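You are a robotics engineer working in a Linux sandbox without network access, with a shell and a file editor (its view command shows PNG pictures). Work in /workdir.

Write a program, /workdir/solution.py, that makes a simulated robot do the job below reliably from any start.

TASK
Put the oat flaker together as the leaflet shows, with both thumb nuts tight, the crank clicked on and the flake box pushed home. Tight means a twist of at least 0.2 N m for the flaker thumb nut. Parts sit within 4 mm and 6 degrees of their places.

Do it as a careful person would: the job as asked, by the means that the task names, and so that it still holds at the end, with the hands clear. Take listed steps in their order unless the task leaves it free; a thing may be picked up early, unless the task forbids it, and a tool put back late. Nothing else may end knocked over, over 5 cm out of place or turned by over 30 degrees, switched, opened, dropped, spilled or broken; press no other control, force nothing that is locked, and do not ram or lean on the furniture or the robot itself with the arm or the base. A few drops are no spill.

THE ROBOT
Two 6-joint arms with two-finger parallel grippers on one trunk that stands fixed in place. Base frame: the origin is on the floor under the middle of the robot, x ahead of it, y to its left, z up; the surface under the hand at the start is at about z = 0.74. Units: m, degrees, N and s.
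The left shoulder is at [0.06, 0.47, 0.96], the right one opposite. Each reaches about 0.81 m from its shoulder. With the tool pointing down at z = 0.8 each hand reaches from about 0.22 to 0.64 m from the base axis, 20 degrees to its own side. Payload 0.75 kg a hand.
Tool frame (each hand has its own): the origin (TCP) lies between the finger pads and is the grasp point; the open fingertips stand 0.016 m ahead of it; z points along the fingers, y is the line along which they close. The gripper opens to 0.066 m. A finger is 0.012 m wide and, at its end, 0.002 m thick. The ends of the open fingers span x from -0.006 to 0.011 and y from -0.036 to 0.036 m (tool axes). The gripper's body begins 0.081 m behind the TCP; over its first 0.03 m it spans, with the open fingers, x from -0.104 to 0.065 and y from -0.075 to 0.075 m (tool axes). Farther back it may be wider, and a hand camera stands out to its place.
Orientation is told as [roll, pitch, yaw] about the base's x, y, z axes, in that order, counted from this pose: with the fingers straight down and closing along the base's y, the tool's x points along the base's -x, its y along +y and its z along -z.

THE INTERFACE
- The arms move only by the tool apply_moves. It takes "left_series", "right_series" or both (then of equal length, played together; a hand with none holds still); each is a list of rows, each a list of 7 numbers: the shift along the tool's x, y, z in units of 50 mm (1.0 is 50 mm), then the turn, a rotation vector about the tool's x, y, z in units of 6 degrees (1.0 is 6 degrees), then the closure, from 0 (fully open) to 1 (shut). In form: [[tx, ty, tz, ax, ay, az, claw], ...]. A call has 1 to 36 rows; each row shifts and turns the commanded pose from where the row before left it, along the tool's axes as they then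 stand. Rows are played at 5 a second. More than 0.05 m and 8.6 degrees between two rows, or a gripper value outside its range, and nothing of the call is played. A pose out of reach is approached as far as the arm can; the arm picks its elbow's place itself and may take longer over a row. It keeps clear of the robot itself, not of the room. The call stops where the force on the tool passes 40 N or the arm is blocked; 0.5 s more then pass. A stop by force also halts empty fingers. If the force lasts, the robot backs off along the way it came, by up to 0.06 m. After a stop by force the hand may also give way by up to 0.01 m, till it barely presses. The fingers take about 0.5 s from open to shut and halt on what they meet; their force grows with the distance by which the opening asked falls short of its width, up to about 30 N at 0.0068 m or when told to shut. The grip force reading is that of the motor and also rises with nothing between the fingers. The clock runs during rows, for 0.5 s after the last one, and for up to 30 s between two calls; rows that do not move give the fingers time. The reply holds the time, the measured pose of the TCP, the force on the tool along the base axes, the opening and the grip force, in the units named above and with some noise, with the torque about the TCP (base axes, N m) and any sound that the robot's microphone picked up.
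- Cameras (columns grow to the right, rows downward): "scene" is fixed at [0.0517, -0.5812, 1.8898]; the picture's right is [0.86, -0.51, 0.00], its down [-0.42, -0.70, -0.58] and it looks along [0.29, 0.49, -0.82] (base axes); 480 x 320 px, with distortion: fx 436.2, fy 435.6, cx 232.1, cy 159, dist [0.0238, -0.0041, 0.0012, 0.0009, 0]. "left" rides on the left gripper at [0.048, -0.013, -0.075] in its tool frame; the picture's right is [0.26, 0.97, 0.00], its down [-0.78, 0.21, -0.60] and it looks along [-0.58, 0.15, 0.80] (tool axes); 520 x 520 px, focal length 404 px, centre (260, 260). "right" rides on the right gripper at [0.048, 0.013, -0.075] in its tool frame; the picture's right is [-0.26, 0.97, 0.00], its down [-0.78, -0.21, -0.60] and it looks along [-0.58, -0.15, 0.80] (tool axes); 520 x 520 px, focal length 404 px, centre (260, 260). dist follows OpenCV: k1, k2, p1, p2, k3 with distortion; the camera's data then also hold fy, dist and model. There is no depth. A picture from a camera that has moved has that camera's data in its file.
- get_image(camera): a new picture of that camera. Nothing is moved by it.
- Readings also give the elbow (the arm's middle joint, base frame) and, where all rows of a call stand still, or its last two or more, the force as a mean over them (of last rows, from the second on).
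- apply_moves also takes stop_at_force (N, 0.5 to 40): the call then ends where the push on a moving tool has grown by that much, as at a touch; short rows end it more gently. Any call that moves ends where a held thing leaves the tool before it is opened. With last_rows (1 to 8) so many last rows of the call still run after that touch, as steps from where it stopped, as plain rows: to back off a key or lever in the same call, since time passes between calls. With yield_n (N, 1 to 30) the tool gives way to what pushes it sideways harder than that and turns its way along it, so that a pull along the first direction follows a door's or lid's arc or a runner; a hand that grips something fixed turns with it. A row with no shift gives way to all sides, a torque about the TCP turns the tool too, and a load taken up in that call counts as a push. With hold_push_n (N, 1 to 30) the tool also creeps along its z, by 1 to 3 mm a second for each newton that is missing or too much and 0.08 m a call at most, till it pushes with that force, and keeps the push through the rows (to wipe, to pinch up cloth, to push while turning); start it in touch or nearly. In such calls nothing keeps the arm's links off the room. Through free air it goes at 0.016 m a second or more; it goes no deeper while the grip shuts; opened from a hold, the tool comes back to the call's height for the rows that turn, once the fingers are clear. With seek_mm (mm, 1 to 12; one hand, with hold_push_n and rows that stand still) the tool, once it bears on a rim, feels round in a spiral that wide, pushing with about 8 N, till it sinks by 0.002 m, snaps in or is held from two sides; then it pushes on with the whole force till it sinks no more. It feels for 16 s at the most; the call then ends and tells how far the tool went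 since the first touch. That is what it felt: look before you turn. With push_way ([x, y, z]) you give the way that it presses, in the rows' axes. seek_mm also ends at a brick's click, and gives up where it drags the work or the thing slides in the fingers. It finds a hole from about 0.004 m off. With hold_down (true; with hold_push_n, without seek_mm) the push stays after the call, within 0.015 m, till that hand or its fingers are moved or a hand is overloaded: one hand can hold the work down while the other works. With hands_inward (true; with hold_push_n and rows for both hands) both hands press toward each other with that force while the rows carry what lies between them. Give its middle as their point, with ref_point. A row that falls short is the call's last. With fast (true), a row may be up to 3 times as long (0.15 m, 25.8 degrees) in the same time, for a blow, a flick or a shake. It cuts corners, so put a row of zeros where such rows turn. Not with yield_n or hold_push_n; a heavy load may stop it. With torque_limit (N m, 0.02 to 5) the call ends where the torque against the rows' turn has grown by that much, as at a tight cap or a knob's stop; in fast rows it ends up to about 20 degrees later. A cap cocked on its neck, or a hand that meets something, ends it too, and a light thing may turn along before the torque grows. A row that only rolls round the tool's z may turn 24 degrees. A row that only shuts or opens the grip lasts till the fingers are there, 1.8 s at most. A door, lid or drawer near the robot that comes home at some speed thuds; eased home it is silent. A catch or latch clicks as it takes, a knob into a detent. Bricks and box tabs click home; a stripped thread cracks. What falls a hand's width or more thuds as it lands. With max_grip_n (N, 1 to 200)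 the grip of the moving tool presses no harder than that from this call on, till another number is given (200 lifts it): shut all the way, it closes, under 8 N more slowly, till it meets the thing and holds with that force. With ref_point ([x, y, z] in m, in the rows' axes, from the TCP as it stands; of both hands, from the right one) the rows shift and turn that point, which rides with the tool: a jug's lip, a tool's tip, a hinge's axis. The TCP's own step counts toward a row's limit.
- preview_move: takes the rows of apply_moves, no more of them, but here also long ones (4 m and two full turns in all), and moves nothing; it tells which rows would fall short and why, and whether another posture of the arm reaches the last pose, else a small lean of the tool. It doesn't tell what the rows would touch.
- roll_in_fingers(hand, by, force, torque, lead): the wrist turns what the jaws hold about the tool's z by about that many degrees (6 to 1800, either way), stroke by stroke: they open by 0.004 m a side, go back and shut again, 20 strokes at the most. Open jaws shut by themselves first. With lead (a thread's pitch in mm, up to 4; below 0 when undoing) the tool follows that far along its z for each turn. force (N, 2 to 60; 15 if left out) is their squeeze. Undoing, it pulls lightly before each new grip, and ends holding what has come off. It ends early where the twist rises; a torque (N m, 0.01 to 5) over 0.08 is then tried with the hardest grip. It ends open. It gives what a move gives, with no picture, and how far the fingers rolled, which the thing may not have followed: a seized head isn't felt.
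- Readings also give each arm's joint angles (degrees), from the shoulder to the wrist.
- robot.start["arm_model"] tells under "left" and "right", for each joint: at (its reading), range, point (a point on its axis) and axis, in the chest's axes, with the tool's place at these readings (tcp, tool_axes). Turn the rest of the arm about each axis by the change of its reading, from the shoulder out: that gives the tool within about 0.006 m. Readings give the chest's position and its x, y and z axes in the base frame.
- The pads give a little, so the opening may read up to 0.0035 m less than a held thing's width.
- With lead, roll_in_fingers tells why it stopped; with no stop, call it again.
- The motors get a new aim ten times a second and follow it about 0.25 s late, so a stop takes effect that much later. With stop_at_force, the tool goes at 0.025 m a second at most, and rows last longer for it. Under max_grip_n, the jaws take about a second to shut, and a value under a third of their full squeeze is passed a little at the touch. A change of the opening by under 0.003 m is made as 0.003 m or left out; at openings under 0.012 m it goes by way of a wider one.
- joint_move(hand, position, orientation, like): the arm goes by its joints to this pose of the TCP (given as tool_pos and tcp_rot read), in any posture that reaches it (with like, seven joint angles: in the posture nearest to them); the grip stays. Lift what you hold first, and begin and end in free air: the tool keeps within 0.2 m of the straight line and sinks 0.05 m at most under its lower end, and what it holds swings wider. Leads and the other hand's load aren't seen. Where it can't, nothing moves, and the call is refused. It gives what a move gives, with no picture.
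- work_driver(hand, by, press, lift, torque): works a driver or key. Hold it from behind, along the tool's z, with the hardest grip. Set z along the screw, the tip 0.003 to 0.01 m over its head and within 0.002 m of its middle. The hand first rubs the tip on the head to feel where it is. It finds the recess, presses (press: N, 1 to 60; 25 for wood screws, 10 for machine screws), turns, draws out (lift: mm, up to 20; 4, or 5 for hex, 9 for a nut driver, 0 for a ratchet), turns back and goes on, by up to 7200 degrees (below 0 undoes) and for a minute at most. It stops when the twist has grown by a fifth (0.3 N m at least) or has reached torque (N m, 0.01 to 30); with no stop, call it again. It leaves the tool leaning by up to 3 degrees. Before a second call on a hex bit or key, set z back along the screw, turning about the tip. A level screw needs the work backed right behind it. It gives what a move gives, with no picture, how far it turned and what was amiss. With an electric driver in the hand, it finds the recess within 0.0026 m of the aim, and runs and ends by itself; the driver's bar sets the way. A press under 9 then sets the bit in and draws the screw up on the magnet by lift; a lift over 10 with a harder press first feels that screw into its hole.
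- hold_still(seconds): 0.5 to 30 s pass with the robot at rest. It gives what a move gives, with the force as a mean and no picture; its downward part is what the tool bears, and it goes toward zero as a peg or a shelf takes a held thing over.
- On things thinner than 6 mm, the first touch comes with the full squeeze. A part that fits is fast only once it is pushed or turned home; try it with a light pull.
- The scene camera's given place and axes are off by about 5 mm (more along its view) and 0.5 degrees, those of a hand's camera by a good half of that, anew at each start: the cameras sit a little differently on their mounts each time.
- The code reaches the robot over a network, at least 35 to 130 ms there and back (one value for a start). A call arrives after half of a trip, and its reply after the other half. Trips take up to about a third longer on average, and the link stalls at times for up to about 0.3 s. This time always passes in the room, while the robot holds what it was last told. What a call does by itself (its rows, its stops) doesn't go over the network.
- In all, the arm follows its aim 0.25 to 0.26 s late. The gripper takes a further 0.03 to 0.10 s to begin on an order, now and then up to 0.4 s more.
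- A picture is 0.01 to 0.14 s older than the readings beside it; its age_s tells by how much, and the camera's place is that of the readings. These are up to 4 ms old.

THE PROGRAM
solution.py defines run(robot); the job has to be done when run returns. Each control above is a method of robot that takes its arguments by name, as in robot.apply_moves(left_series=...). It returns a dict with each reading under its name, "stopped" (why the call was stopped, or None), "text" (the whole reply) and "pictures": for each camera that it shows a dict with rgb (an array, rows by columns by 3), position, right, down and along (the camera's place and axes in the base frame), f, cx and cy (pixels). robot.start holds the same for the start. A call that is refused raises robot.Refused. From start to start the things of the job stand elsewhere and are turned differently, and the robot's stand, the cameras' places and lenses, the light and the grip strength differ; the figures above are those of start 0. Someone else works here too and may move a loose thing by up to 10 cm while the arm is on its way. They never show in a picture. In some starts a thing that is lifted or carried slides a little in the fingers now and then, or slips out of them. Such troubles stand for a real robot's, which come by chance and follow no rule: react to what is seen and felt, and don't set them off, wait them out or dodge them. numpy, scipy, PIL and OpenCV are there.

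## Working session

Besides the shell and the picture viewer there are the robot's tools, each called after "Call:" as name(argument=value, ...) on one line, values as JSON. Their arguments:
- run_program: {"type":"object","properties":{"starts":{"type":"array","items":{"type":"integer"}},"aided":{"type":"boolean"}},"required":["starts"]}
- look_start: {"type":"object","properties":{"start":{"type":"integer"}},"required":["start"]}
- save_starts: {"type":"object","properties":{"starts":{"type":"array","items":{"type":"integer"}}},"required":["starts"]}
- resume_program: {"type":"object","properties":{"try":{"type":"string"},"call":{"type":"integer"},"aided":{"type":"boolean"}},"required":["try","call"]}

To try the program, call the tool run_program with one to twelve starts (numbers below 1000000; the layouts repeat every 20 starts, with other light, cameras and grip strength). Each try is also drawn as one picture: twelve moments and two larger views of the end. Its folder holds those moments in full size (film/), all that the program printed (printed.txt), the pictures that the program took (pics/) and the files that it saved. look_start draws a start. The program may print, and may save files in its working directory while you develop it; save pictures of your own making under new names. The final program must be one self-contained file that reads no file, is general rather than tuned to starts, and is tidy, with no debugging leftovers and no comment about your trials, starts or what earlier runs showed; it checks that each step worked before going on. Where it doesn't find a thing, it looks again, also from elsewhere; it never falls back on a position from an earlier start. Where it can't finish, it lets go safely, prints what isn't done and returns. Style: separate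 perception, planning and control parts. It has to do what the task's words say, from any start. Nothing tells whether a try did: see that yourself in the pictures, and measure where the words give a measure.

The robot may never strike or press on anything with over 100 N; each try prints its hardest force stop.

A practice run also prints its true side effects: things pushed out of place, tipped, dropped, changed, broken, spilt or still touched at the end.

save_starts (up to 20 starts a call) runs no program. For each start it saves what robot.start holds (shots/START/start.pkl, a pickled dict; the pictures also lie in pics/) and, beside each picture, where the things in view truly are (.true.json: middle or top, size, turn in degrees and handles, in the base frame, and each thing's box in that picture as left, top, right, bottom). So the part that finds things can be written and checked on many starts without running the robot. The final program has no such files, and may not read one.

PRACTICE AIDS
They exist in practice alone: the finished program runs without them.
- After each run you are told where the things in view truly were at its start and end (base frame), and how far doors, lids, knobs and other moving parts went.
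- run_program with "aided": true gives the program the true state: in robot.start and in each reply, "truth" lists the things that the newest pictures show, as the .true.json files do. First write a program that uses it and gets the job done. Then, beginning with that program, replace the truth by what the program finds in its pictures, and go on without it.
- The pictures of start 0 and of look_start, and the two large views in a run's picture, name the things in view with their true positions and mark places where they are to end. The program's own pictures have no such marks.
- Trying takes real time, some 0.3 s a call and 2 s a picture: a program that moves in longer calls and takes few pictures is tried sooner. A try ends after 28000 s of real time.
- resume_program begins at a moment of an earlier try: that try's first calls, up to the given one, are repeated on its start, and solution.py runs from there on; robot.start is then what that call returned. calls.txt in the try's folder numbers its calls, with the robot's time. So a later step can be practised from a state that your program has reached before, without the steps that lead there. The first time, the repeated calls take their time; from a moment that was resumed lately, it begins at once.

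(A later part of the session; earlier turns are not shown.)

View /workdir/tmp/scenes0.png

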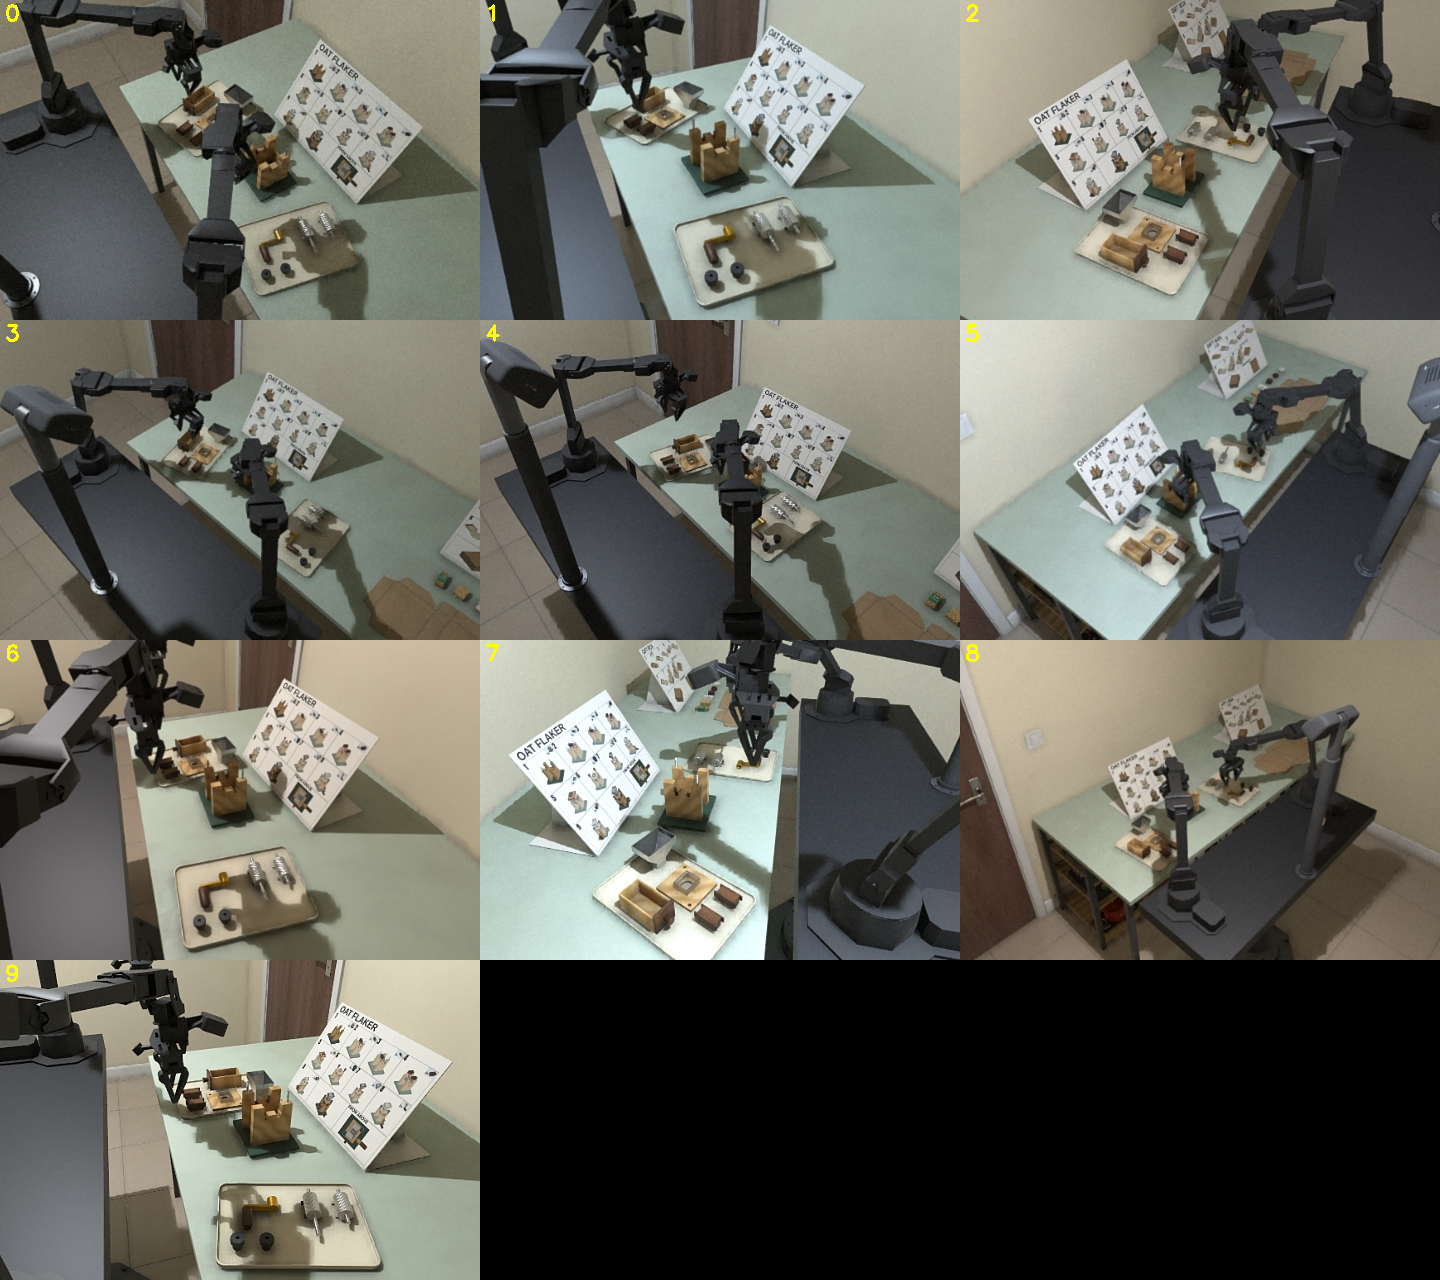

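```bash
cd /workdir && python3 -c "
import json,pickle
from collections import defaultdict
D=defaultdict(list)
for i in range(20):
    seen={}
    for c in ['scene','left','right']:
        t=json.load(open(f'shots/{i}/pics/000_{c}.true.json'))
        for th in t['things']:
            seen[(th['name'],tuple(th.get('centre',th.get('top',[]))))]=th
    for (n,c),th in seen.items(): D[n].append((i,{k:v for k,v in th.items() if k not in('name','box')}))
for n in D:
    print(n)
    for i,th in D[n]: print('  ',i,th.get('centre'),th.get('size'),th.get('yaw'),th.get('tilt'),th.get('foot_top_z'),{k:v for k,v in th.items() if k not in ('centre','size','yaw','tilt','foot_top_z')})
" > tmp/truth.txt; grep -v '^ ' tmp/truth.txt; head -290 tmp/truth.txt
```

```text
short-axle roller
long-axle roller
bearing block
flaker cover
hopper
flake box
flaker thumb nut
crank
oat flaker frame
flaker parts tray
flaker fittings tray
flaker leaflet
short-axle roller
   0 [0.58, -0.209, 0.759] [0.03, 0.03, 0.092] -150.0 90 [0.744, 0.774] {}
   1 [0.551, -0.261, 0.759] [0.03, 0.03, 0.092] -144.0 90 [0.744, 0.774] {}
   2 [0.593, -0.2, 0.759] [0.03, 0.03, 0.092] -138.0 90 [0.744, 0.774] {}
   3 [0.572, -0.281, 0.759] [0.03, 0.03, 0.092] -133.0 90 [0.744, 0.774] {}
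   4 [0.603, -0.149, 0.759] [0.03, 0.03, 0.092] -136.0 90 [0.744, 0.774] {}
   5 [0.58, -0.199, 0.759] [0.03, 0.03, 0.092] -121.0 90 [0.744, 0.774] {}
   6 [0.535, -0.197, 0.759] [0.03, 0.03, 0.092] -142.0 90 [0.744, 0.774] {}
   7 [0.51, -0.156, 0.759] [0.03, 0.03, 0.092] -140.0 90 [0.744, 0.774] {}
   8 [0.597, -0.289, 0.759] [0.03, 0.03, 0.092] -132.0 90 [0.744, 0.774] {}
   9 [0.641, -0.31, 0.759] [0.03, 0.03, 0.092] -154.0 90 [0.744, 0.774] {}
   10 [0.634, -0.194, 0.759] [0.03, 0.03, 0.092] -150.0 90 [0.744, 0.774] {}
   11 [0.645, -0.26, 0.759] [0.03, 0.03, 0.092] -137.0 90 [0.744, 0.774] {}
   12 [0.566, -0.195, 0.759] [0.03, 0.03, 0.092] -142.0 90 [0.744, 0.774] {}
   13 [0.589, -0.293, 0.759] [0.03, 0.03, 0.092] -128.0 90 [0.744, 0.774] {}
   14 [0.577, -0.242, 0.759] [0.03, 0.03, 0.092] -143.0 90 [0.744, 0.774] {}
   15 [0.551, -0.14, 0.759] [0.03, 0.03, 0.092] -147.0 90 [0.744, 0.774] {}
   16 [0.546, -0.345, 0.759] [0.03, 0.03, 0.092] -157.0 90 [0.744, 0.774] {}
   17 [0.633, -0.237, 0.759] [0.03, 0.03, 0.092] -141.0 90 [0.744, 0.774] {}
   18 [0.57, -0.302, 0.759] [0.03, 0.03, 0.092] -142.0 90 [0.744, 0.774] {}
   19 [0.557, -0.3, 0.759] [0.03, 0.03, 0.092] -138.0 90 [0.744, 0.774] {}
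long-axle roller
   0 [0.514, -0.21, 0.759] [0.03, 0.03, 0.122] 145.0 90 [0.744, 0.774] {}
   1 [0.485, -0.269, 0.759] [0.03, 0.03, 0.122] 151.0 90 [0.744, 0.774] {}
   2 [0.528, -0.215, 0.759] [0.03, 0.03, 0.122] 157.0 90 [0.744, 0.774] {}
   3 [0.508, -0.301, 0.759] [0.03, 0.03, 0.122] 162.0 90 [0.744, 0.774] {}
   4 [0.539, -0.166, 0.759] [0.03, 0.03, 0.122] 159.0 90 [0.744, 0.774] {}
   5 [0.522, -0.232, 0.759] [0.03, 0.03, 0.122] 174.0 90 [0.744, 0.774] {}
   6 [0.469, -0.207, 0.759] [0.03, 0.03, 0.122] 153.0 90 [0.744, 0.774] {}
   7 [0.445, -0.168, 0.759] [0.03, 0.03, 0.122] 155.0 90 [0.744, 0.774] {}
   8 [0.534, -0.31, 0.759] [0.03, 0.03, 0.122] 163.0 90 [0.744, 0.774] {}
   9 [0.574, -0.307, 0.759] [0.03, 0.03, 0.122] 141.0 90 [0.744, 0.774] {}
   10 [0.567, -0.194, 0.759] [0.03, 0.03, 0.122] 144.0 90 [0.744, 0.774] {}
   11 [0.58, -0.276, 0.759] [0.03, 0.03, 0.122] 158.0 90 [0.744, 0.774] {}
   12 [0.5, -0.204, 0.759] [0.03, 0.03, 0.122] 153.0 90 [0.744, 0.774] {}
   13 [0.527, -0.318, 0.759] [0.03, 0.03, 0.122] 166.0 90 [0.744, 0.774] {}
   14 [0.511, -0.25, 0.759] [0.03, 0.03, 0.122] 151.0 90 [0.744, 0.774] {}
   15 [0.484, -0.144, 0.759] [0.03, 0.03, 0.122] 147.0 90 [0.744, 0.774] {}
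   16 [0.48, -0.338, 0.759] [0.03, 0.03, 0.122] 138.0 90 [0.744, 0.774] {}
   17 [0.567, -0.248, 0.759] [0.03, 0.03, 0.122] 154.0 90 [0.744, 0.774] {}
   18 [0.504, -0.311, 0.759] [0.03, 0.03, 0.122] 153.0 90 [0.744, 0.774] {}
   19 [0.491, -0.314, 0.759] [0.03, 0.03, 0.122] 157.0 90 [0.744, 0.774] {}
bearing block
   0 [0.404, 0.248, 0.758] [0.025, 0.056, 0.029] -75.0 0 [0.744, 0.772] {}
   0 [0.387, 0.311, 0.758] [0.025, 0.056, 0.029] -75.0 0 [0.744, 0.772] {}
   1 [0.363, 0.224, 0.758] [0.025, 0.056, 0.029] -66.0 0 [0.744, 0.772] {}
   1 [0.337, 0.283, 0.758] [0.025, 0.056, 0.029] -66.0 0 [0.744, 0.772] {}
   2 [0.39, 0.267, 0.758] [0.025, 0.056, 0.029] -91.0 0 [0.744, 0.772] {}
   2 [0.391, 0.332, 0.758] [0.025, 0.056, 0.029] -91.0 0 [0.744, 0.772] {}
   3 [0.391, 0.224, 0.758] [0.025, 0.056, 0.029] -75.0 0 [0.744, 0.772] {}
   3 [0.374, 0.287, 0.758] [0.025, 0.056, 0.029] -75.0 0 [0.744, 0.772] {}
   4 [0.365, 0.285, 0.758] [0.025, 0.056, 0.029] -101.0 0 [0.744, 0.772] {}
   4 [0.377, 0.349, 0.758] [0.025, 0.056, 0.029] -101.0 0 [0.744, 0.772] {}
   5 [0.371, 0.27, 0.758] [0.025, 0.056, 0.029] -90.0 0 [0.744, 0.772] {}
   5 [0.371, 0.335, 0.758] [0.025, 0.056, 0.029] -90.0 0 [0.744, 0.772] {}
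   6 [0.343, 0.273, 0.758] [0.025, 0.056, 0.029] -82.0 0 [0.744, 0.772] {}
   6 [0.334, 0.337, 0.758] [0.025, 0.056, 0.029] -82.0 0 [0.744, 0.772] {}
   7 [0.311, 0.419, 0.758] [0.025, 0.056, 0.029] -116.0 0 [0.744, 0.772] {}
   7 [0.339, 0.477, 0.758] [0.025, 0.056, 0.029] -116.0 0 [0.744, 0.772] {}
   8 [0.371, 0.224, 0.758] [0.025, 0.056, 0.029] -84.0 0 [0.744, 0.772] {}
   8 [0.364, 0.289, 0.758] [0.025, 0.056, 0.029] -84.0 0 [0.744, 0.772] {}
   9 [0.425, 0.156, 0.758] [0.025, 0.056, 0.029] -90.0 0 [0.744, 0.772] {}
   9 [0.425, 0.221, 0.758] [0.025, 0.056, 0.029] -90.0 0 [0.744, 0.772] {}
   10 [0.425, 0.367, 0.758] [0.025, 0.056, 0.029] -83.0 0 [0.744, 0.772] {}
   10 [0.417, 0.431, 0.758] [0.025, 0.056, 0.029] -83.0 0 [0.744, 0.772] {}
   11 [0.423, 0.186, 0.758] [0.025, 0.056, 0.029] -89.0 0 [0.744, 0.772] {}
   11 [0.422, 0.251, 0.758] [0.025, 0.056, 0.029] -89.0 0 [0.744, 0.772] {}
   12 [0.364, 0.261, 0.758] [0.025, 0.056, 0.029] -83.0 0 [0.744, 0.772] {}
   12 [0.355, 0.326, 0.758] [0.025, 0.056, 0.029] -83.0 0 [0.744, 0.772] {}
   13 [0.368, 0.235, 0.758] [0.025, 0.056, 0.029] -87.0 0 [0.744, 0.772] {}
   13 [0.365, 0.3, 0.758] [0.025, 0.056, 0.029] -87.0 0 [0.744, 0.772] {}
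   14 [0.393, 0.155, 0.758] [0.025, 0.056, 0.029] -88.0 0 [0.744, 0.772] {}
   14 [0.392, 0.22, 0.758] [0.025, 0.056, 0.029] -88.0 0 [0.744, 0.772] {}
   15 [0.339, 0.341, 0.758] [0.025, 0.056, 0.029] -90.0 0 [0.744, 0.772] {}
   15 [0.338, 0.406, 0.758] [0.025, 0.056, 0.029] -90.0 0 [0.744, 0.772] {}
   16 [0.339, 0.121, 0.758] [0.025, 0.056, 0.029] -85.0 0 [0.744, 0.772] {}
   16 [0.333, 0.186, 0.758] [0.025, 0.056, 0.029] -85.0 0 [0.744, 0.772] {}
   17 [0.455, 0.394, 0.758] [0.025, 0.056, 0.029] -100.0 0 [0.744, 0.772] {}
   17 [0.466, 0.458, 0.758] [0.025, 0.056, 0.029] -100.0 0 [0.744, 0.772] {}
   18 [0.411, 0.258, 0.758] [0.025, 0.056, 0.029] -82.0 0 [0.744, 0.772] {}
   18 [0.402, 0.322, 0.758] [0.025, 0.056, 0.029] -82.0 0 [0.744, 0.772] {}
   19 [0.347, 0.225, 0.758] [0.025, 0.056, 0.029] -94.0 0 [0.744, 0.772] {}
   19 [0.352, 0.29, 0.758] [0.025, 0.056, 0.029] -94.0 0 [0.744, 0.772] {}
flaker cover
   0 [0.49, 0.294, 0.755] [0.092, 0.1, 0.022] -75.0 0 [0.744, 0.766] {}
   1 [0.441, 0.282, 0.755] [0.092, 0.1, 0.022] -66.0 0 [0.744, 0.766] {}
   2 [0.485, 0.287, 0.755] [0.092, 0.1, 0.022] -91.0 0 [0.744, 0.766] {}
   3 [0.477, 0.27, 0.755] [0.092, 0.1, 0.022] -75.0 0 [0.744, 0.766] {}
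   4 [0.462, 0.288, 0.755] [0.092, 0.1, 0.022] -101.0 0 [0.744, 0.766] {}
   5 [0.466, 0.291, 0.755] [0.092, 0.1, 0.022] -90.0 0 [0.744, 0.766] {}
   6 [0.434, 0.308, 0.755] [0.092, 0.1, 0.022] -82.0 0 [0.744, 0.766] {}
   7 [0.407, 0.398, 0.755] [0.092, 0.1, 0.022] -116.0 0 [0.744, 0.766] {}
   8 [0.463, 0.256, 0.755] [0.092, 0.1, 0.022] -84.0 0 [0.744, 0.766] {}
   9 [0.52, 0.178, 0.755] [0.092, 0.1, 0.022] -90.0 0 [0.744, 0.766] {}
   10 [0.517, 0.401, 0.755] [0.092, 0.1, 0.022] -83.0 0 [0.744, 0.766] {}
   11 [0.518, 0.21, 0.755] [0.092, 0.1, 0.022] -89.0 0 [0.744, 0.766] {}
   12 [0.455, 0.295, 0.755] [0.092, 0.1, 0.022] -83.0 0 [0.744, 0.766] {}
   13 [0.462, 0.261, 0.755] [0.092, 0.1, 0.022] -87.0 0 [0.744, 0.766] {}
   14 [0.488, 0.179, 0.755] [0.092, 0.1, 0.022] -88.0 0 [0.744, 0.766] {}
   15 [0.433, 0.363, 0.755] [0.092, 0.1, 0.022] -90.0 0 [0.744, 0.766] {}
   16 [0.432, 0.152, 0.755] [0.092, 0.1, 0.022] -85.0 0 [0.744, 0.766] {}
   17 [0.552, 0.399, 0.755] [0.092, 0.1, 0.022] -100.0 0 [0.744, 0.766] {}
   18 [0.502, 0.293, 0.755] [0.092, 0.1, 0.022] -82.0 0 [0.744, 0.766] {}
   19 [0.443, 0.24, 0.755] [0.092, 0.1, 0.022] -94.0 0 [0.744, 0.766] {}
hopper
   0 [0.595, 0.311, 0.78] [0.058, 0.088, 0.072] 15.0 0 [0.744, 0.816] {}
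   1 [0.542, 0.314, 0.78] [0.058, 0.088, 0.072] 24.0 0 [0.744, 0.816] {}
   2 [0.59, 0.274, 0.78] [0.058, 0.088, 0.072] -1.0 0 [0.744, 0.816] {}
   3 [0.582, 0.285, 0.78] [0.058, 0.088, 0.072] 15.0 0 [0.744, 0.816] {}
   4 [0.563, 0.256, 0.78] [0.058, 0.088, 0.072] -11.0 0 [0.744, 0.816] {}
   5 [0.571, 0.279, 0.78] [0.058, 0.088, 0.072] 0.0 0 [0.744, 0.816] {}
   6 [0.54, 0.31, 0.78] [0.058, 0.088, 0.072] 8.0 0 [0.744, 0.816] {}
   7 [0.496, 0.342, 0.78] [0.058, 0.088, 0.072] -26.0 0 [0.744, 0.816] {}
   8 [0.569, 0.256, 0.78] [0.058, 0.088, 0.072] 6.0 0 [0.744, 0.816] {}
   9 [0.625, 0.165, 0.78] [0.058, 0.088, 0.072] 0.0 0 [0.744, 0.816] {}
   10 [0.622, 0.403, 0.78] [0.058, 0.088, 0.072] 7.0 0 [0.744, 0.816] {}
   11 [0.623, 0.201, 0.78] [0.058, 0.088, 0.072] 1.0 0 [0.744, 0.816] {}
   12 [0.561, 0.296, 0.78] [0.058, 0.088, 0.072] 7.0 0 [0.744, 0.816] {}
   13 [0.568, 0.254, 0.78] [0.058, 0.088, 0.072] 3.0 0 [0.744, 0.816] {}
   14 [0.593, 0.17, 0.78] [0.058, 0.088, 0.072] 2.0 0 [0.744, 0.816] {}
   15 [0.538, 0.352, 0.78] [0.058, 0.088, 0.072] 0.0 0 [0.744, 0.816] {}
   16 [0.537, 0.15, 0.78] [0.058, 0.088, 0.072] 5.0 0 [0.744, 0.816] {}
   17 [0.653, 0.369, 0.78] [0.058, 0.088, 0.072] -10.0 0 [0.744, 0.816] {}
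   18 [0.608, 0.295, 0.78] [0.058, 0.088, 0.072] 8.0 0 [0.744, 0.816] {}
   19 [0.547, 0.22, 0.78] [0.058, 0.088, 0.072] -4.0 0 [0.744, 0.816] {}
flake box
   0 [0.477, 0.392, 0.77] [0.054, 0.122, 0.052] -75.0 0 [0.744, 0.796] {}
   1 [0.413, 0.377, 0.77] [0.054, 0.122, 0.052] -66.0 0 [0.744, 0.796] {}
   2 [0.5, 0.385, 0.77] [0.054, 0.122, 0.052] -91.0 0 [0.744, 0.796] {}
   3 [0.465, 0.368, 0.77] [0.054, 0.122, 0.052] -75.0 0 [0.744, 0.796] {}
   4 [0.494, 0.382, 0.77] [0.054, 0.122, 0.052] -101.0 0 [0.744, 0.796] {}
   5 [0.479, 0.389, 0.77] [0.054, 0.122, 0.052] -90.0 0 [0.744, 0.796] {}
   6 [0.433, 0.406, 0.77] [0.054, 0.122, 0.052] -82.0 0 [0.744, 0.796] {}
   7 [0.461, 0.48, 0.77] [0.054, 0.122, 0.052] -116.0 0 [0.744, 0.796] {}
   8 [0.465, 0.355, 0.77] [0.054, 0.122, 0.052] -84.0 0 [0.744, 0.796] {}
   9 [0.533, 0.276, 0.77] [0.054, 0.122, 0.052] -90.0 0 [0.744, 0.796] {}
   10 [0.517, 0.5, 0.77] [0.054, 0.122, 0.052] -83.0 0 [0.744, 0.796] {}
   11 [0.529, 0.309, 0.77] [0.054, 0.122, 0.052] -89.0 0 [0.744, 0.796] {}
   12 [0.456, 0.394, 0.77] [0.054, 0.122, 0.052] -83.0 0 [0.744, 0.796] {}
   13 [0.471, 0.36, 0.77] [0.054, 0.122, 0.052] -87.0 0 [0.744, 0.796] {}
   14 [0.498, 0.278, 0.77] [0.054, 0.122, 0.052] -88.0 0 [0.744, 0.796] {}
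   15 [0.446, 0.461, 0.77] [0.054, 0.122, 0.052] -90.0 0 [0.744, 0.796] {}
   16 [0.435, 0.251, 0.77] [0.054, 0.122, 0.052] -85.0 0 [0.744, 0.796] {}
   17 [0.582, 0.493, 0.77] [0.054, 0.122, 0.052] -100.0 0 [0.744, 0.796] {}
   18 [0.501, 0.392, 0.77] [0.054, 0.122, 0.052] -82.0 0 [0.744, 0.796] {}
   19 [0.464, 0.337, 0.77] [0.054, 0.122, 0.052] -94.0 0 [0.744, 0.796] {}
flaker thumb nut
   0 [0.4, -0.262, 0.757] [0.027, 0.026, 0.026] -102.0 0 [0.744, 0.77] {}
   0 [0.346, -0.25, 0.757] [0.027, 0.026, 0.026] -102.0 0 [0.744, 0.77] {}
   1 [0.377, -0.332, 0.757] [0.027, 0.026, 0.026] -97.0 0 [0.744, 0.77] {}
   1 [0.322, -0.325, 0.757] [0.027, 0.026, 0.026] -97.0 0 [0.744, 0.77] {}
   2 [0.427, -0.29, 0.757] [0.027, 0.026, 0.026] -90.0 0 [0.744, 0.77] {}
   2 [0.372, -0.289, 0.757] [0.027, 0.026, 0.026] -90.0 0 [0.744, 0.77] {}
   3 [0.415, -0.385, 0.757] [0.027, 0.026, 0.026] -85.0 0 [0.744, 0.77] {}
   3 [0.36, -0.389, 0.757] [0.027, 0.026, 0.026] -85.0 0 [0.744, 0.77] {}
   4 [0.441, -0.244, 0.757] [0.027, 0.026, 0.026] -88.0 0 [0.744, 0.77] {}
   4 [0.386, -0.245, 0.757] [0.027, 0.026, 0.026] -88.0 0 [0.744, 0.77] {}
   5 [0.447, -0.332, 0.757] [0.027, 0.026, 0.026] -74.0 0 [0.744, 0.77] {}
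   5 [0.394, -0.348, 0.757] [0.027, 0.026, 0.026] -74.0 0 [0.744, 0.77] {}
   6 [0.364, -0.275, 0.757] [0.027, 0.026, 0.026] -94.0 0 [0.744, 0.77] {}
   6 [0.31, -0.271, 0.757] [0.027, 0.026, 0.026] -94.0 0 [0.744, 0.77] {}
   7 [0.286, -0.236, 0.757] [0.027, 0.026, 0.026] -93.0 0 [0.744, 0.77] {}
   8 [0.442, -0.395, 0.757] [0.027, 0.026, 0.026] -84.0 0 [0.744, 0.77] {}
   8 [0.387, -0.4, 0.757] [0.027, 0.026, 0.026] -84.0 0 [0.744, 0.77] {}
   9 [0.457, -0.351, 0.757] [0.027, 0.026, 0.026] -106.0 0 [0.744, 0.77] {}
   9 [0.404, -0.336, 0.757] [0.027, 0.026, 0.026] -106.0 0 [0.744, 0.77] {}
   10 [0.453, -0.244, 0.757] [0.027, 0.026, 0.026] -103.0 0 [0.744, 0.77] {}
   10 [0.399, -0.232, 0.757] [0.027, 0.026, 0.026] -103.0 0 [0.744, 0.77] {}
   11 [0.481, -0.353, 0.757] [0.027, 0.026, 0.026] -89.0 0 [0.744, 0.77] {}
   11 [0.426, -0.353, 0.757] [0.027, 0.026, 0.026] -89.0 0 [0.744, 0.77] {}
   12 [0.394, -0.27, 0.757] [0.027, 0.026, 0.026] -95.0 0 [0.744, 0.77] {}
   12 [0.34, -0.266, 0.757] [0.027, 0.026, 0.026] -95.0 0 [0.744, 0.77] {}
   13 [0.44, -0.408, 0.757] [0.027, 0.026, 0.026] -81.0 0 [0.744, 0.77] {}
   13 [0.385, -0.417, 0.757] [0.027, 0.026, 0.026] -81.0 0 [0.744, 0.77] {}
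   14 [0.404, -0.315, 0.757] [0.027, 0.026, 0.026] -96.0 0 [0.744, 0.77] {}
   14 [0.349, -0.309, 0.757] [0.027, 0.026, 0.026] -96.0 0 [0.744, 0.77] {}
   15 [0.373, -0.2, 0.757] [0.027, 0.026, 0.026] -100.0 0 [0.744, 0.77] {}
   15 [0.319, -0.191, 0.757] [0.027, 0.026, 0.026] -100.0 0 [0.744, 0.77] {}
   16 [0.361, -0.376, 0.757] [0.027, 0.026, 0.026] -109.0 0 [0.744, 0.77] {}
   16 [0.309, -0.358, 0.757] [0.027, 0.026, 0.026] -109.0 0 [0.744, 0.77] {}
   17 [0.463, -0.318, 0.757] [0.027, 0.026, 0.026] -93.0 0 [0.744, 0.77] {}
   17 [0.408, -0.314, 0.757] [0.027, 0.026, 0.026] -93.0 0 [0.744, 0.77] {}
   18 [0.399, -0.378, 0.757] [0.027, 0.026, 0.026] -95.0 0 [0.744, 0.77] {}
   18 [0.344, -0.373, 0.757] [0.027, 0.026, 0.026] -95.0 0 [0.744, 0.77] {}
   19 [0.391, -0.388, 0.757] [0.027, 0.026, 0.026] -91.0 0 [0.744, 0.77] {}
   19 [0.336, -0.387, 0.757] [0.027, 0.026, 0.026] -91.0 0 [0.744, 0.77] {}
crank
   0 [0.408, -0.189, 0.755] [0.077, 0.022, 0.074] 168.0 90 [0.744, 0.766] {}
   1 [0.378, -0.258, 0.755] [0.077, 0.022, 0.074] 173.0 90 [0.744, 0.766] {}
   2 [0.42, -0.217, 0.755] [0.077, 0.022, 0.074] 180.0 90 [0.744, 0.766] {}
   3 [0.401, -0.312, 0.755] [0.077, 0.022, 0.074] -175.0 90 [0.744, 0.766] {}
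   4 [0.431, -0.171, 0.755] [0.077, 0.022, 0.074] -178.0 90 [0.744, 0.766] {}
   5 [0.419, -0.264, 0.755] [0.077, 0.022, 0.074] -164.0 90 [0.744, 0.766] {}
   6 [0.362, -0.201, 0.755] [0.077, 0.022, 0.074] 176.0 90 [0.744, 0.766] {}
   7 [0.337, -0.165, 0.755] [0.077, 0.022, 0.074] 177.0 90 [0.744, 0.766] {}
   8 [0.427, -0.323, 0.755] [0.077, 0.022, 0.074] -174.0 90 [0.744, 0.766] {}
   9 [0.47, -0.279, 0.755] [0.077, 0.022, 0.074] 164.0 90 [0.744, 0.766] {}
   10 [0.462, -0.171, 0.755] [0.077, 0.022, 0.074] 167.0 90 [0.744, 0.766] {}
   11 [0.473, -0.28, 0.755] [0.077, 0.022, 0.074] -179.0 90 [0.744, 0.766] {}
   12 [0.393, -0.197, 0.755] [0.077, 0.022, 0.074] 175.0 90 [0.744, 0.766] {}
   13 [0.421, -0.337, 0.755] [0.077, 0.022, 0.074] -171.0 90 [0.744, 0.766] {}
   14 [0.404, -0.241, 0.755] [0.077, 0.022, 0.074] 174.0 90 [0.744, 0.766] {}
   15 [0.378, -0.127, 0.755] [0.077, 0.022, 0.074] 170.0 90 [0.744, 0.766] {}
   16 [0.378, -0.304, 0.755] [0.077, 0.022, 0.074] 161.0 90 [0.744, 0.766] {}
   17 [0.46, -0.244, 0.755] [0.077, 0.022, 0.074] 177.0 90 [0.744, 0.766] {}
   18 [0.397, -0.304, 0.755] [0.077, 0.022, 0.074] 175.0 90 [0.744, 0.766] {}
   19 [0.384, -0.315, 0.755] [0.077, 0.022, 0.074] 179.0 90 [0.744, 0.766] {}
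oat flaker frame
   0 [0.525, 0.03, 0.817] [0.16, 0.132, 0.155] -90.0 0 [0.74, 0.895] {}
   1 [0.475, -0.02, 0.817] [0.16, 0.132, 0.155] -90.0 0 [0.74, 0.895] {}
   2 [0.525, 0.08, 0.817] [0.16, 0.132, 0.155] -90.0 0 [0.74, 0.895] {}
   3 [0.525, -0.02, 0.817] [0.16, 0.132, 0.155] -90.0 0 [0.74, 0.895] {}
   4 [0.525, 0.03, 0.817] [0.16, 0.132, 0.155] -90.0 0 [0.74, 0.895] {}
   5 [0.525, 0.08, 0.817] [0.16, 0.132, 0.155] -90.0 0 [0.74, 0.895] {}
   6 [0.475, 0.08, 0.817] [0.16, 0.132, 0.155] -90.0 0 [0.74, 0.895] {}
   7 [0.475, 0.13, 0.817] [0.16, 0.132, 0.155] -90.0 0 [0.74, 0.895] {}
   8 [0.525, -0.02, 0.817] [0.16, 0.132, 0.155] -90.0 0 [0.74, 0.895] {}
   9 [0.575, -0.02, 0.817] [0.16, 0.132, 0.155] -90.0 0 [0.74, 0.895] {}
   10 [0.575, 0.13, 0.817] [0.16, 0.132, 0.155] -90.0 0 [0.74, 0.895] {}
   11 [0.575, -0.02, 0.817] [0.16, 0.132, 0.155] -90.0 0 [0.74, 0.895] {}
   12 [0.525, 0.08, 0.817] [0.16, 0.132, 0.155] -90.0 0 [0.74, 0.895] {}
   13 [0.525, -0.02, 0.817] [0.16, 0.132, 0.155] -90.0 0 [0.74, 0.895] {}
   14 [0.525, -0.02, 0.817] [0.16, 0.132, 0.155] -90.0 0 [0.74, 0.895] {}
   15 [0.475, 0.13, 0.817] [0.16, 0.132, 0.155] -90.0 0 [0.74, 0.895] {}
   16 [0.475, -0.07, 0.817] [0.16, 0.132, 0.155] -90.0 0 [0.74, 0.895] {}
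   17 [0.575, 0.08, 0.817] [0.16, 0.132, 0.155] -90.0 0 [0.74, 0.895] {}
   18 [0.525, -0.02, 0.817] [0.16, 0.132, 0.155] -90.0 0 [0.74, 0.895] {}
   19 [0.525, -0.02, 0.817] [0.16, 0.132, 0.155] -90.0 0 [0.74, 0.895] {}
flaker parts tray
   0 [0.485, 0.332, 0.745] [0.21, 0.3, 0.011] -75.0 0 [0.74, 0.751] {}
   1 [0.43, 0.319, 0.745] [0.21, 0.3, 0.011] -66.0 0 [0.74, 0.751] {}
   2 [0.491, 0.325, 0.745] [0.21, 0.3, 0.011] -91.0 0 [0.74, 0.751] {}
   3 [0.472, 0.308, 0.745] [0.21, 0.3, 0.011] -75.0 0 [0.74, 0.751] {}
   4 [0.475, 0.324, 0.745] [0.21, 0.3, 0.011] -101.0 0 [0.74, 0.751] {}
   5 [0.471, 0.329, 0.745] [0.21, 0.3, 0.011] -90.0 0 [0.74, 0.751] {}
   6 [0.434, 0.346, 0.745] [0.21, 0.3, 0.011] -82.0 0 [0.74, 0.751] {}
   7 [0.428, 0.43, 0.745] [0.21, 0.3, 0.011] -116.0 0 [0.74, 0.751] {}
   8 [0.464, 0.295, 0.745] [0.21, 0.3, 0.011] -84.0 0 [0.74, 0.751] {}
   9 [0.525, 0.216, 0.745] [0.21, 0.3, 0.011] -90.0 0 [0.74, 0.751] {}
   10 [0.517, 0.439, 0.745] [0.21, 0.3, 0.011] -83.0 0 [0.74, 0.751] {}
   11 [0.522, 0.249, 0.745] [0.21, 0.3, 0.011] -89.0 0 [0.74, 0.751] {}
   12 [0.455, 0.333, 0.745] [0.21, 0.3, 0.011] -83.0 0 [0.74, 0.751] {}
   13 [0.465, 0.3, 0.745] [0.21, 0.3, 0.011] -87.0 0 [0.74, 0.751] {}
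   14 [0.492, 0.218, 0.745] [0.21, 0.3, 0.011] -88.0 0 [0.74, 0.751] {}
   15 [0.438, 0.401, 0.745] [0.21, 0.3, 0.011] -90.0 0 [0.74, 0.751] {}
   16 [0.433, 0.19, 0.745] [0.21, 0.3, 0.011] -85.0 0 [0.74, 0.751] {}
   17 [0.564, 0.436, 0.745] [0.21, 0.3, 0.011] -100.0 0 [0.74, 0.751] {}
   18 [0.502, 0.331, 0.745] [0.21, 0.3, 0.011] -82.0 0 [0.74, 0.751] {}
   19 [0.451, 0.277, 0.745] [0.21, 0.3, 0.011] -94.0 0 [0.74, 0.751] {}
flaker fittings tray
   0 [0.466, -0.215, 0.745] [0.21, 0.3, 0.011] -102.0 0 [0.74, 0.751] {}
   1 [0.439, -0.278, 0.745] [0.21, 0.3, 0.011] -97.0 0 [0.74, 0.751] {}
   2 [0.483, -0.23, 0.745] [0.21, 0.3, 0.011] -90.0 0 [0.74, 0.751] {}
   3 [0.464, -0.32, 0.745] [0.21, 0.3, 0.011] -85.0 0 [0.74, 0.751] {}
   4 [0.494, -0.182, 0.745] [0.21, 0.3, 0.011] -88.0 0 [0.74, 0.751] {}
   5 [0.483, -0.259, 0.745] [0.21, 0.3, 0.011] -74.0 0 [0.74, 0.751] {}
   6 [0.424, -0.219, 0.745] [0.21, 0.3, 0.011] -94.0 0 [0.74, 0.751] {}
   7 [0.399, -0.181, 0.745] [0.21, 0.3, 0.011] -93.0 0 [0.74, 0.751] {}
   8 [0.491, -0.33, 0.745] [0.21, 0.3, 0.011] -84.0 0 [0.74, 0.751] {}
   9 [0.527, -0.309, 0.745] [0.21, 0.3, 0.011] -106.0 0 [0.74, 0.751] {}
   10 [0.52, -0.198, 0.745] [0.21, 0.3, 0.011] -103.0 0 [0.74, 0.751] {}
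   12 [0.454, -0.215, 0.745] [0.21, 0.3, 0.011] -95.0 0 [0.74, 0.751] {}
   13 [0.485, -0.34, 0.745] [0.21, 0.3, 0.011] -81.0 0 [0.74, 0.751] {}
   14 [0.464, -0.26, 0.745] [0.21, 0.3, 0.011] -96.0 0 [0.74, 0.751] {}
   15 [0.437, -0.151, 0.745] [0.21, 0.3, 0.011] -100.0 0 [0.74, 0.751] {}
   16 [0.432, -0.337, 0.745] [0.21, 0.3, 0.011] -109.0 0 [0.74, 0.751] {}
   17 [0.522, -0.261, 0.745] [0.21, 0.3, 0.011] -93.0 0 [0.74, 0.751] {}
   18 [0.458, -0.322, 0.745] [0.21, 0.3, 0.011] -95.0 0 [0.74, 0.751] {}
   19 [0.446, -0.328, 0.745] [0.21, 0.3, 0.011] -91.0 0 [0.74, 0.751] {}
flaker leaflet
   7 [0.731, 0.136, 0.873] [0.42, 0.193, 0.265] -92.0 0 [0.74, 1.005] {}
   15 [0.731, 0.148, 0.873] [0.42, 0.193, 0.265] -86.0 0 [0.74, 1.005] {}
```

```bash
cd /workdir && python3 -c "
import json,pickle
for i in range(20):
    s=pickle.load(open(f'shots/{i}/start.pkl','rb'))
    p=s['pictures']
    print(i,s['left_tool_pos'],s['left_tcp_rot'],s['right_tool_pos'],s['right_tcp_rot'],s['chest position'],s['arm_model']['left']['point'][1],p['scene']['position'],p['scene']['f'],p['left']['f'],p['right']['f'],p['left']['cx'],p['left']['rgb'].shape,p['scene']['rgb'].shape, list(p['left'].keys())[7:])
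"
```

```text
0 [0.3789, 0.2427, 1.0332] [0.5, 0.7, -0.2] [0.3472, -0.0588, 1.017] [-0.7, 0.7, 0.4] [-0.0, 0.0001, 0.9599] [0.06, 0.47, 0.0] [ 0.0517 -0.5812  1.8898] 436.2 404.0 404.0 260.0 (520, 520, 3) (320, 480, 3) ['age_s', 'rgb']
1 [0.3046, 0.1789, 1.1082] [0.6, 0.5, -0.1] [0.2783, -0.0754, 1.058] [-0.7, 0.5, 0.3] [-0.0001, 0.0, 0.9599] [0.06, 0.47, 0.0] [ 0.1593 -0.6839  1.3965] 359.5 404.0 404.0 260.0 (520, 520, 3) (320, 480, 3) ['age_s', 'rgb']
2 [0.3124, 0.1664, 1.1027] [0.7, 0.5, -0.1] [0.3374, -0.1008, 1.0291] [-0.6, 0.7, 0.3] [-0.0, 0.0001, 0.9599] [0.06, 0.47, 0.0] [0.0519 0.9546 1.6407] 436.2 404.0 404.0 260.0 (520, 520, 3) (320, 480, 3) ['age_s', 'rgb']
3 [0.3136, 0.1632, 1.0628] [0.7, 0.6, -0.1] [0.3289, -0.1261, 0.9853] [-0.7, 0.5, 0.3] [-0.0, -0.0, 0.96] [0.06, 0.47, 0.0] [-0.3875 -0.7731  2.1431] 436.2 404.0 404.0 260.0 (520, 520, 3) (320, 480, 3) ['age_s', 'rgb']
4 [0.3428, 0.2398, 1.0842] [0.6, 0.7, -0.1] [0.3403, -0.0905, 1.0138] [-0.7, 0.6, 0.3] [0.0001, 0.0002, 0.9601] [0.06, 0.47, 0.0] [-0.3497 -0.8536  1.9851] 436.2 404.0 404.0 260.0 (520, 520, 3) (320, 480, 3) ['age_s', 'rgb']
5 [0.3351, 0.2495, 1.0556] [0.6, 0.6, -0.1] [0.2769, -0.0808, 1.0657] [-0.8, 0.5, 0.2] [0.0001, -0.0, 0.9603] [0.06, 0.47, 0.0] [-0.22    0.9957  2.0899] 436.2 404.0 404.0 260.0 (520, 520, 3) (320, 480, 3) ['age_s', 'rgb']
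6 [0.338, 0.2459, 1.0679] [0.5, 0.6, -0.1] [0.2824, -0.0591, 1.049] [-0.9, 0.5, 0.3] [-0.0001, -0.0, 0.96] [0.06, 0.47, 0.0] [ 0.2644 -0.6255  1.4137] 321.5 404.0 404.0 260.0 (520, 520, 3) (320, 480, 3) ['age_s', 'rgb']
7 [0.2811, 0.3511, 1.0794] [0.4, 0.4, -0.1] [0.3528, 0.0026, 0.9834] [-0.8, 0.5, 0.3] [0.0, 0.0001, 0.9601] [0.06, 0.47, 0.0] [0.2444 0.9009 1.3618] 355.0 404.0 404.0 260.0 (520, 520, 3) (320, 480, 3) ['age_s', 'rgb']
8 [0.3618, 0.2085, 1.0357] [0.6, 0.6, -0.1] [0.3259, -0.1341, 0.9852] [-0.8, 0.6, 0.3] [-0.0001, -0.0, 0.9599] [0.06, 0.47, 0.0] [-0.7458  1.2609  2.2152] 436.2 404.0 404.0 260.0 (520, 520, 3) (320, 480, 3) ['age_s', 'rgb']
9 [0.3144, 0.1621, 1.0769] [0.6, 0.5, -0.1] [0.3315, -0.1189, 0.9856] [-0.6, 0.6, 0.2] [-0.0001, 0.0, 0.96] [0.06, 0.47, 0.0] [ 0.2634 -0.7696  1.3579] 374.9 404.0 404.0 260.0 (520, 520, 3) (320, 480, 3) ['age_s', 'rgb']
10 [0.3498, 0.351, 1.0927] [0.4, 0.8, 0.0] [0.3522, -0.0087, 0.9834] [-0.8, 0.6, 0.3] [0.0001, 0.0, 0.96] [0.06, 0.47, 0.0] [-0.3371 -0.7372  2.1062] 436.2 404.0 404.0 260.0 (520, 520, 3) (320, 480, 3) ['age_s', 'rgb']
11 [0.3329, 0.1171, 1.0118] [0.7, 0.6, -0.2] [0.2753, -0.0867, 1.061] [-0.7, 0.3, 0.2] [-0.0, -0.0001, 0.9601] [0.06, 0.47, 0.0] [ 0.1157 -0.6402  1.3941] 362.9 404.0 404.0 260.0 (520, 520, 3) (320, 480, 3) ['age_s', 'rgb']
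12 [0.3034, 0.1814, 1.1013] [0.6, 0.5, -0.1] [0.286, -0.0356, 1.0555] [-0.9, 0.4, 0.3] [-0.0001, -0.0001, 0.9599] [0.06, 0.47, 0.0] [ 0.1703 -0.9196  1.5792] 436.2 404.0 404.0 260.0 (520, 520, 3) (320, 480, 3) ['age_s', 'rgb']
13 [0.3683, 0.196, 1.0398] [0.6, 0.7, -0.1] [0.332, -0.1182, 1.0232] [-0.8, 0.5, 0.3] [-0.0001, 0.0002, 0.96] [0.06, 0.47, 0.0] [-0.2795 -1.0376  2.0476] 436.2 404.0 404.0 260.0 (520, 520, 3) (320, 480, 3) ['age_s', 'rgb']
14 [0.3631, 0.2068, 1.03] [0.5, 0.7, -0.2] [0.3149, -0.16, 1.0647] [-0.7, 0.5, 0.2] [0.0003, 0.0, 0.96] [0.06, 0.47, 0.0] [0.2762 0.4768 1.584 ] 350.5 404.0 404.0 260.0 (520, 520, 3) (320, 480, 3) ['age_s', 'rgb']
15 [0.3174, 0.363, 1.0075] [0.3, 0.6, -0.1] [0.3529, 0.0007, 0.9835] [-0.9, 0.6, 0.2] [-0.0, -0.0001, 0.96] [0.06, 0.47, 0.0] [ 0.2645 -0.6085  1.3782] 367.0 404.0 404.0 260.0 (520, 520, 3) (320, 480, 3) ['age_s', 'rgb']
16 [0.3298, 0.1265, 1.0152] [0.8, 0.5, -0.2] [0.3035, -0.1812, 1.1023] [-0.6, 0.5, 0.2] [-0.0, 0.0001, 0.9601] [0.06, 0.47, 0.0] [0.244  0.467  1.6319] 334.3 404.0 404.0 260.0 (520, 520, 3) (320, 480, 3) ['age_s', 'rgb']
17 [0.3526, 0.2244, 1.0414] [0.6, 0.6, -0.1] [0.3512, -0.028, 0.9838] [-0.8, 0.5, 0.3] [0.0, -0.0, 0.9598] [0.06, 0.47, 0.0] [0.3996 1.1615 1.6459] 436.2 404.0 404.0 260.0 (520, 520, 3) (320, 480, 3) ['age_s', 'rgb']
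18 [0.3583, 0.2137, 1.0287] [0.5, 0.7, -0.2] [0.3279, -0.1287, 1.0506] [-0.6, 0.7, 0.2] [-0.0, 0.0, 0.96] [0.06, 0.47, 0.0] [-0.1884 -0.7614  1.6926] 436.2 404.0 404.0 260.0 (520, 520, 3) (320, 480, 3) ['age_s', 'rgb']
19 [0.3201, 0.1496, 1.0577] [0.7, 0.5, -0.2] [0.3239, -0.1396, 1.0304] [-0.7, 0.6, 0.2] [-0.0001, -0.0, 0.96] [0.06, 0.47, 0.0] [ 0.1686 -1.2541  1.9715] 436.2 404.0 404.0 260.0 (520, 520, 3) (320, 480, 3) ['age_s', 'rgb']
```

View /workdir/tmp/scenes1.png

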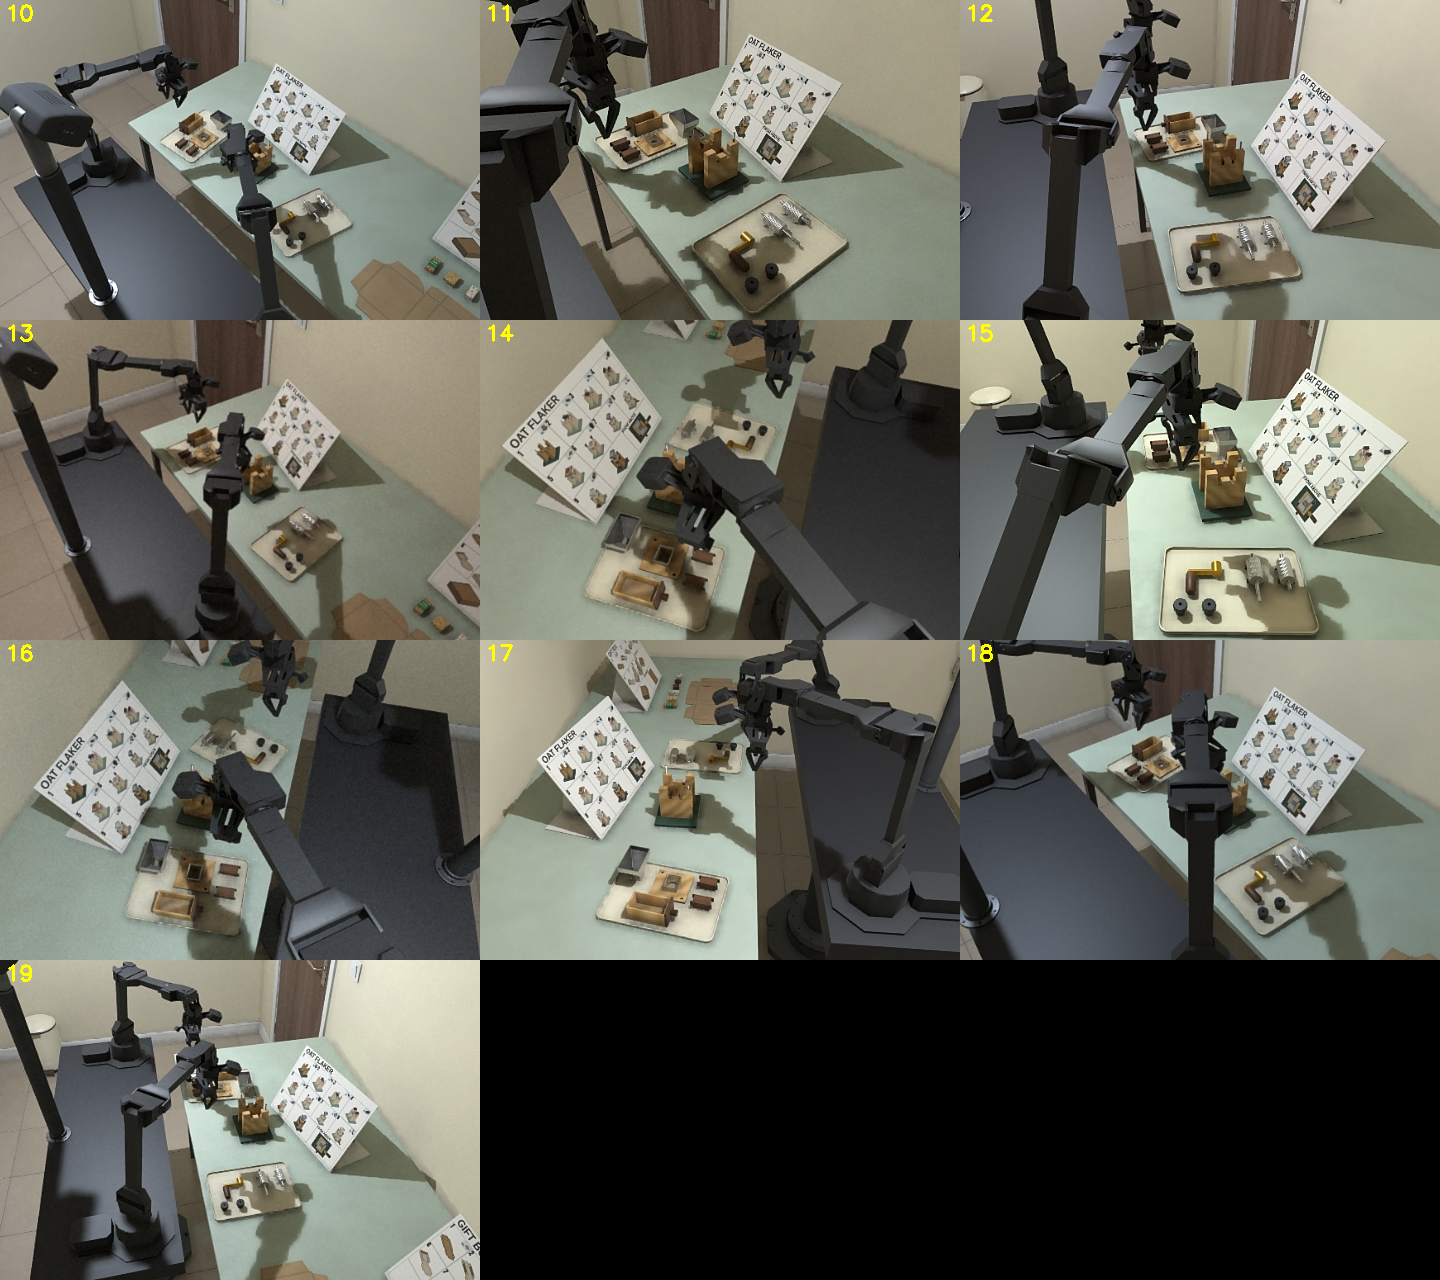

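Call:
look_start(start=7)

```text
t: 0.0
left_tool_pos: [0.2811, 0.3511, 1.0794]
left_tcp_rot: [0.4, 0.4, -0.1]
left_ft_force: [0.2, 0.8, -0.4]
left_moment: [-0.03, 0.01, -0.01]
left_finger_gap: 0.066
left_gripper_force: 0.0
left_joint angles: [28.3, -19.9, 0.0, 106.7, -0.1, 93.8, 28.2]
left_elbow: [0.0191, 0.492, 1.262]
right_tool_pos: [0.3528, 0.0026, 0.9834]
right_tcp_rot: [-0.8, 0.5, 0.3]
right_ft_force: [0.7, 1.2, 0.4]
right_moment: [-0.03, -0.01, 0.0]
right_finger_gap: 0.066
right_gripper_force: 0.0
right_joint angles: [58.2, 50.9, 0.0, 23.5, 0.1, 106.6, 57.9]
right_elbow: [0.202, -0.2399, 1.103]
chest position: [0.0, 0.0001, 0.9601]
chest axes: [[1.0, 0.0, 0.0], [0.0, 1.0, 0.0], [0.0, 0.0, 1.0]]
pictures: runs/002_start7/pics/000_scene.png, runs/002_start7/pics/000_right.png, runs/002_start7/pics/000_left.png
```

View /workdir/runs/002_start7/pics/000_scene.png

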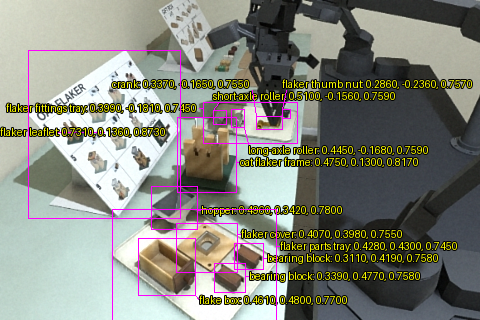

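```bash
cd /workdir && ls . runs && python3 -c "
import cv2, numpy as np
ims=[cv2.imread(f'shots/{i}/pics/000_{c}.png')[::-1,::-1].copy() for i in (1,7,15) for c in ('left','right')]
cv2.imwrite('tmp/a.png',np.vstack([np.hstack(ims[r::2]) for r in range(2)]))
"
```

```text
.:
pics
runs
shots
start0
tmp

runs:
002_start7
```

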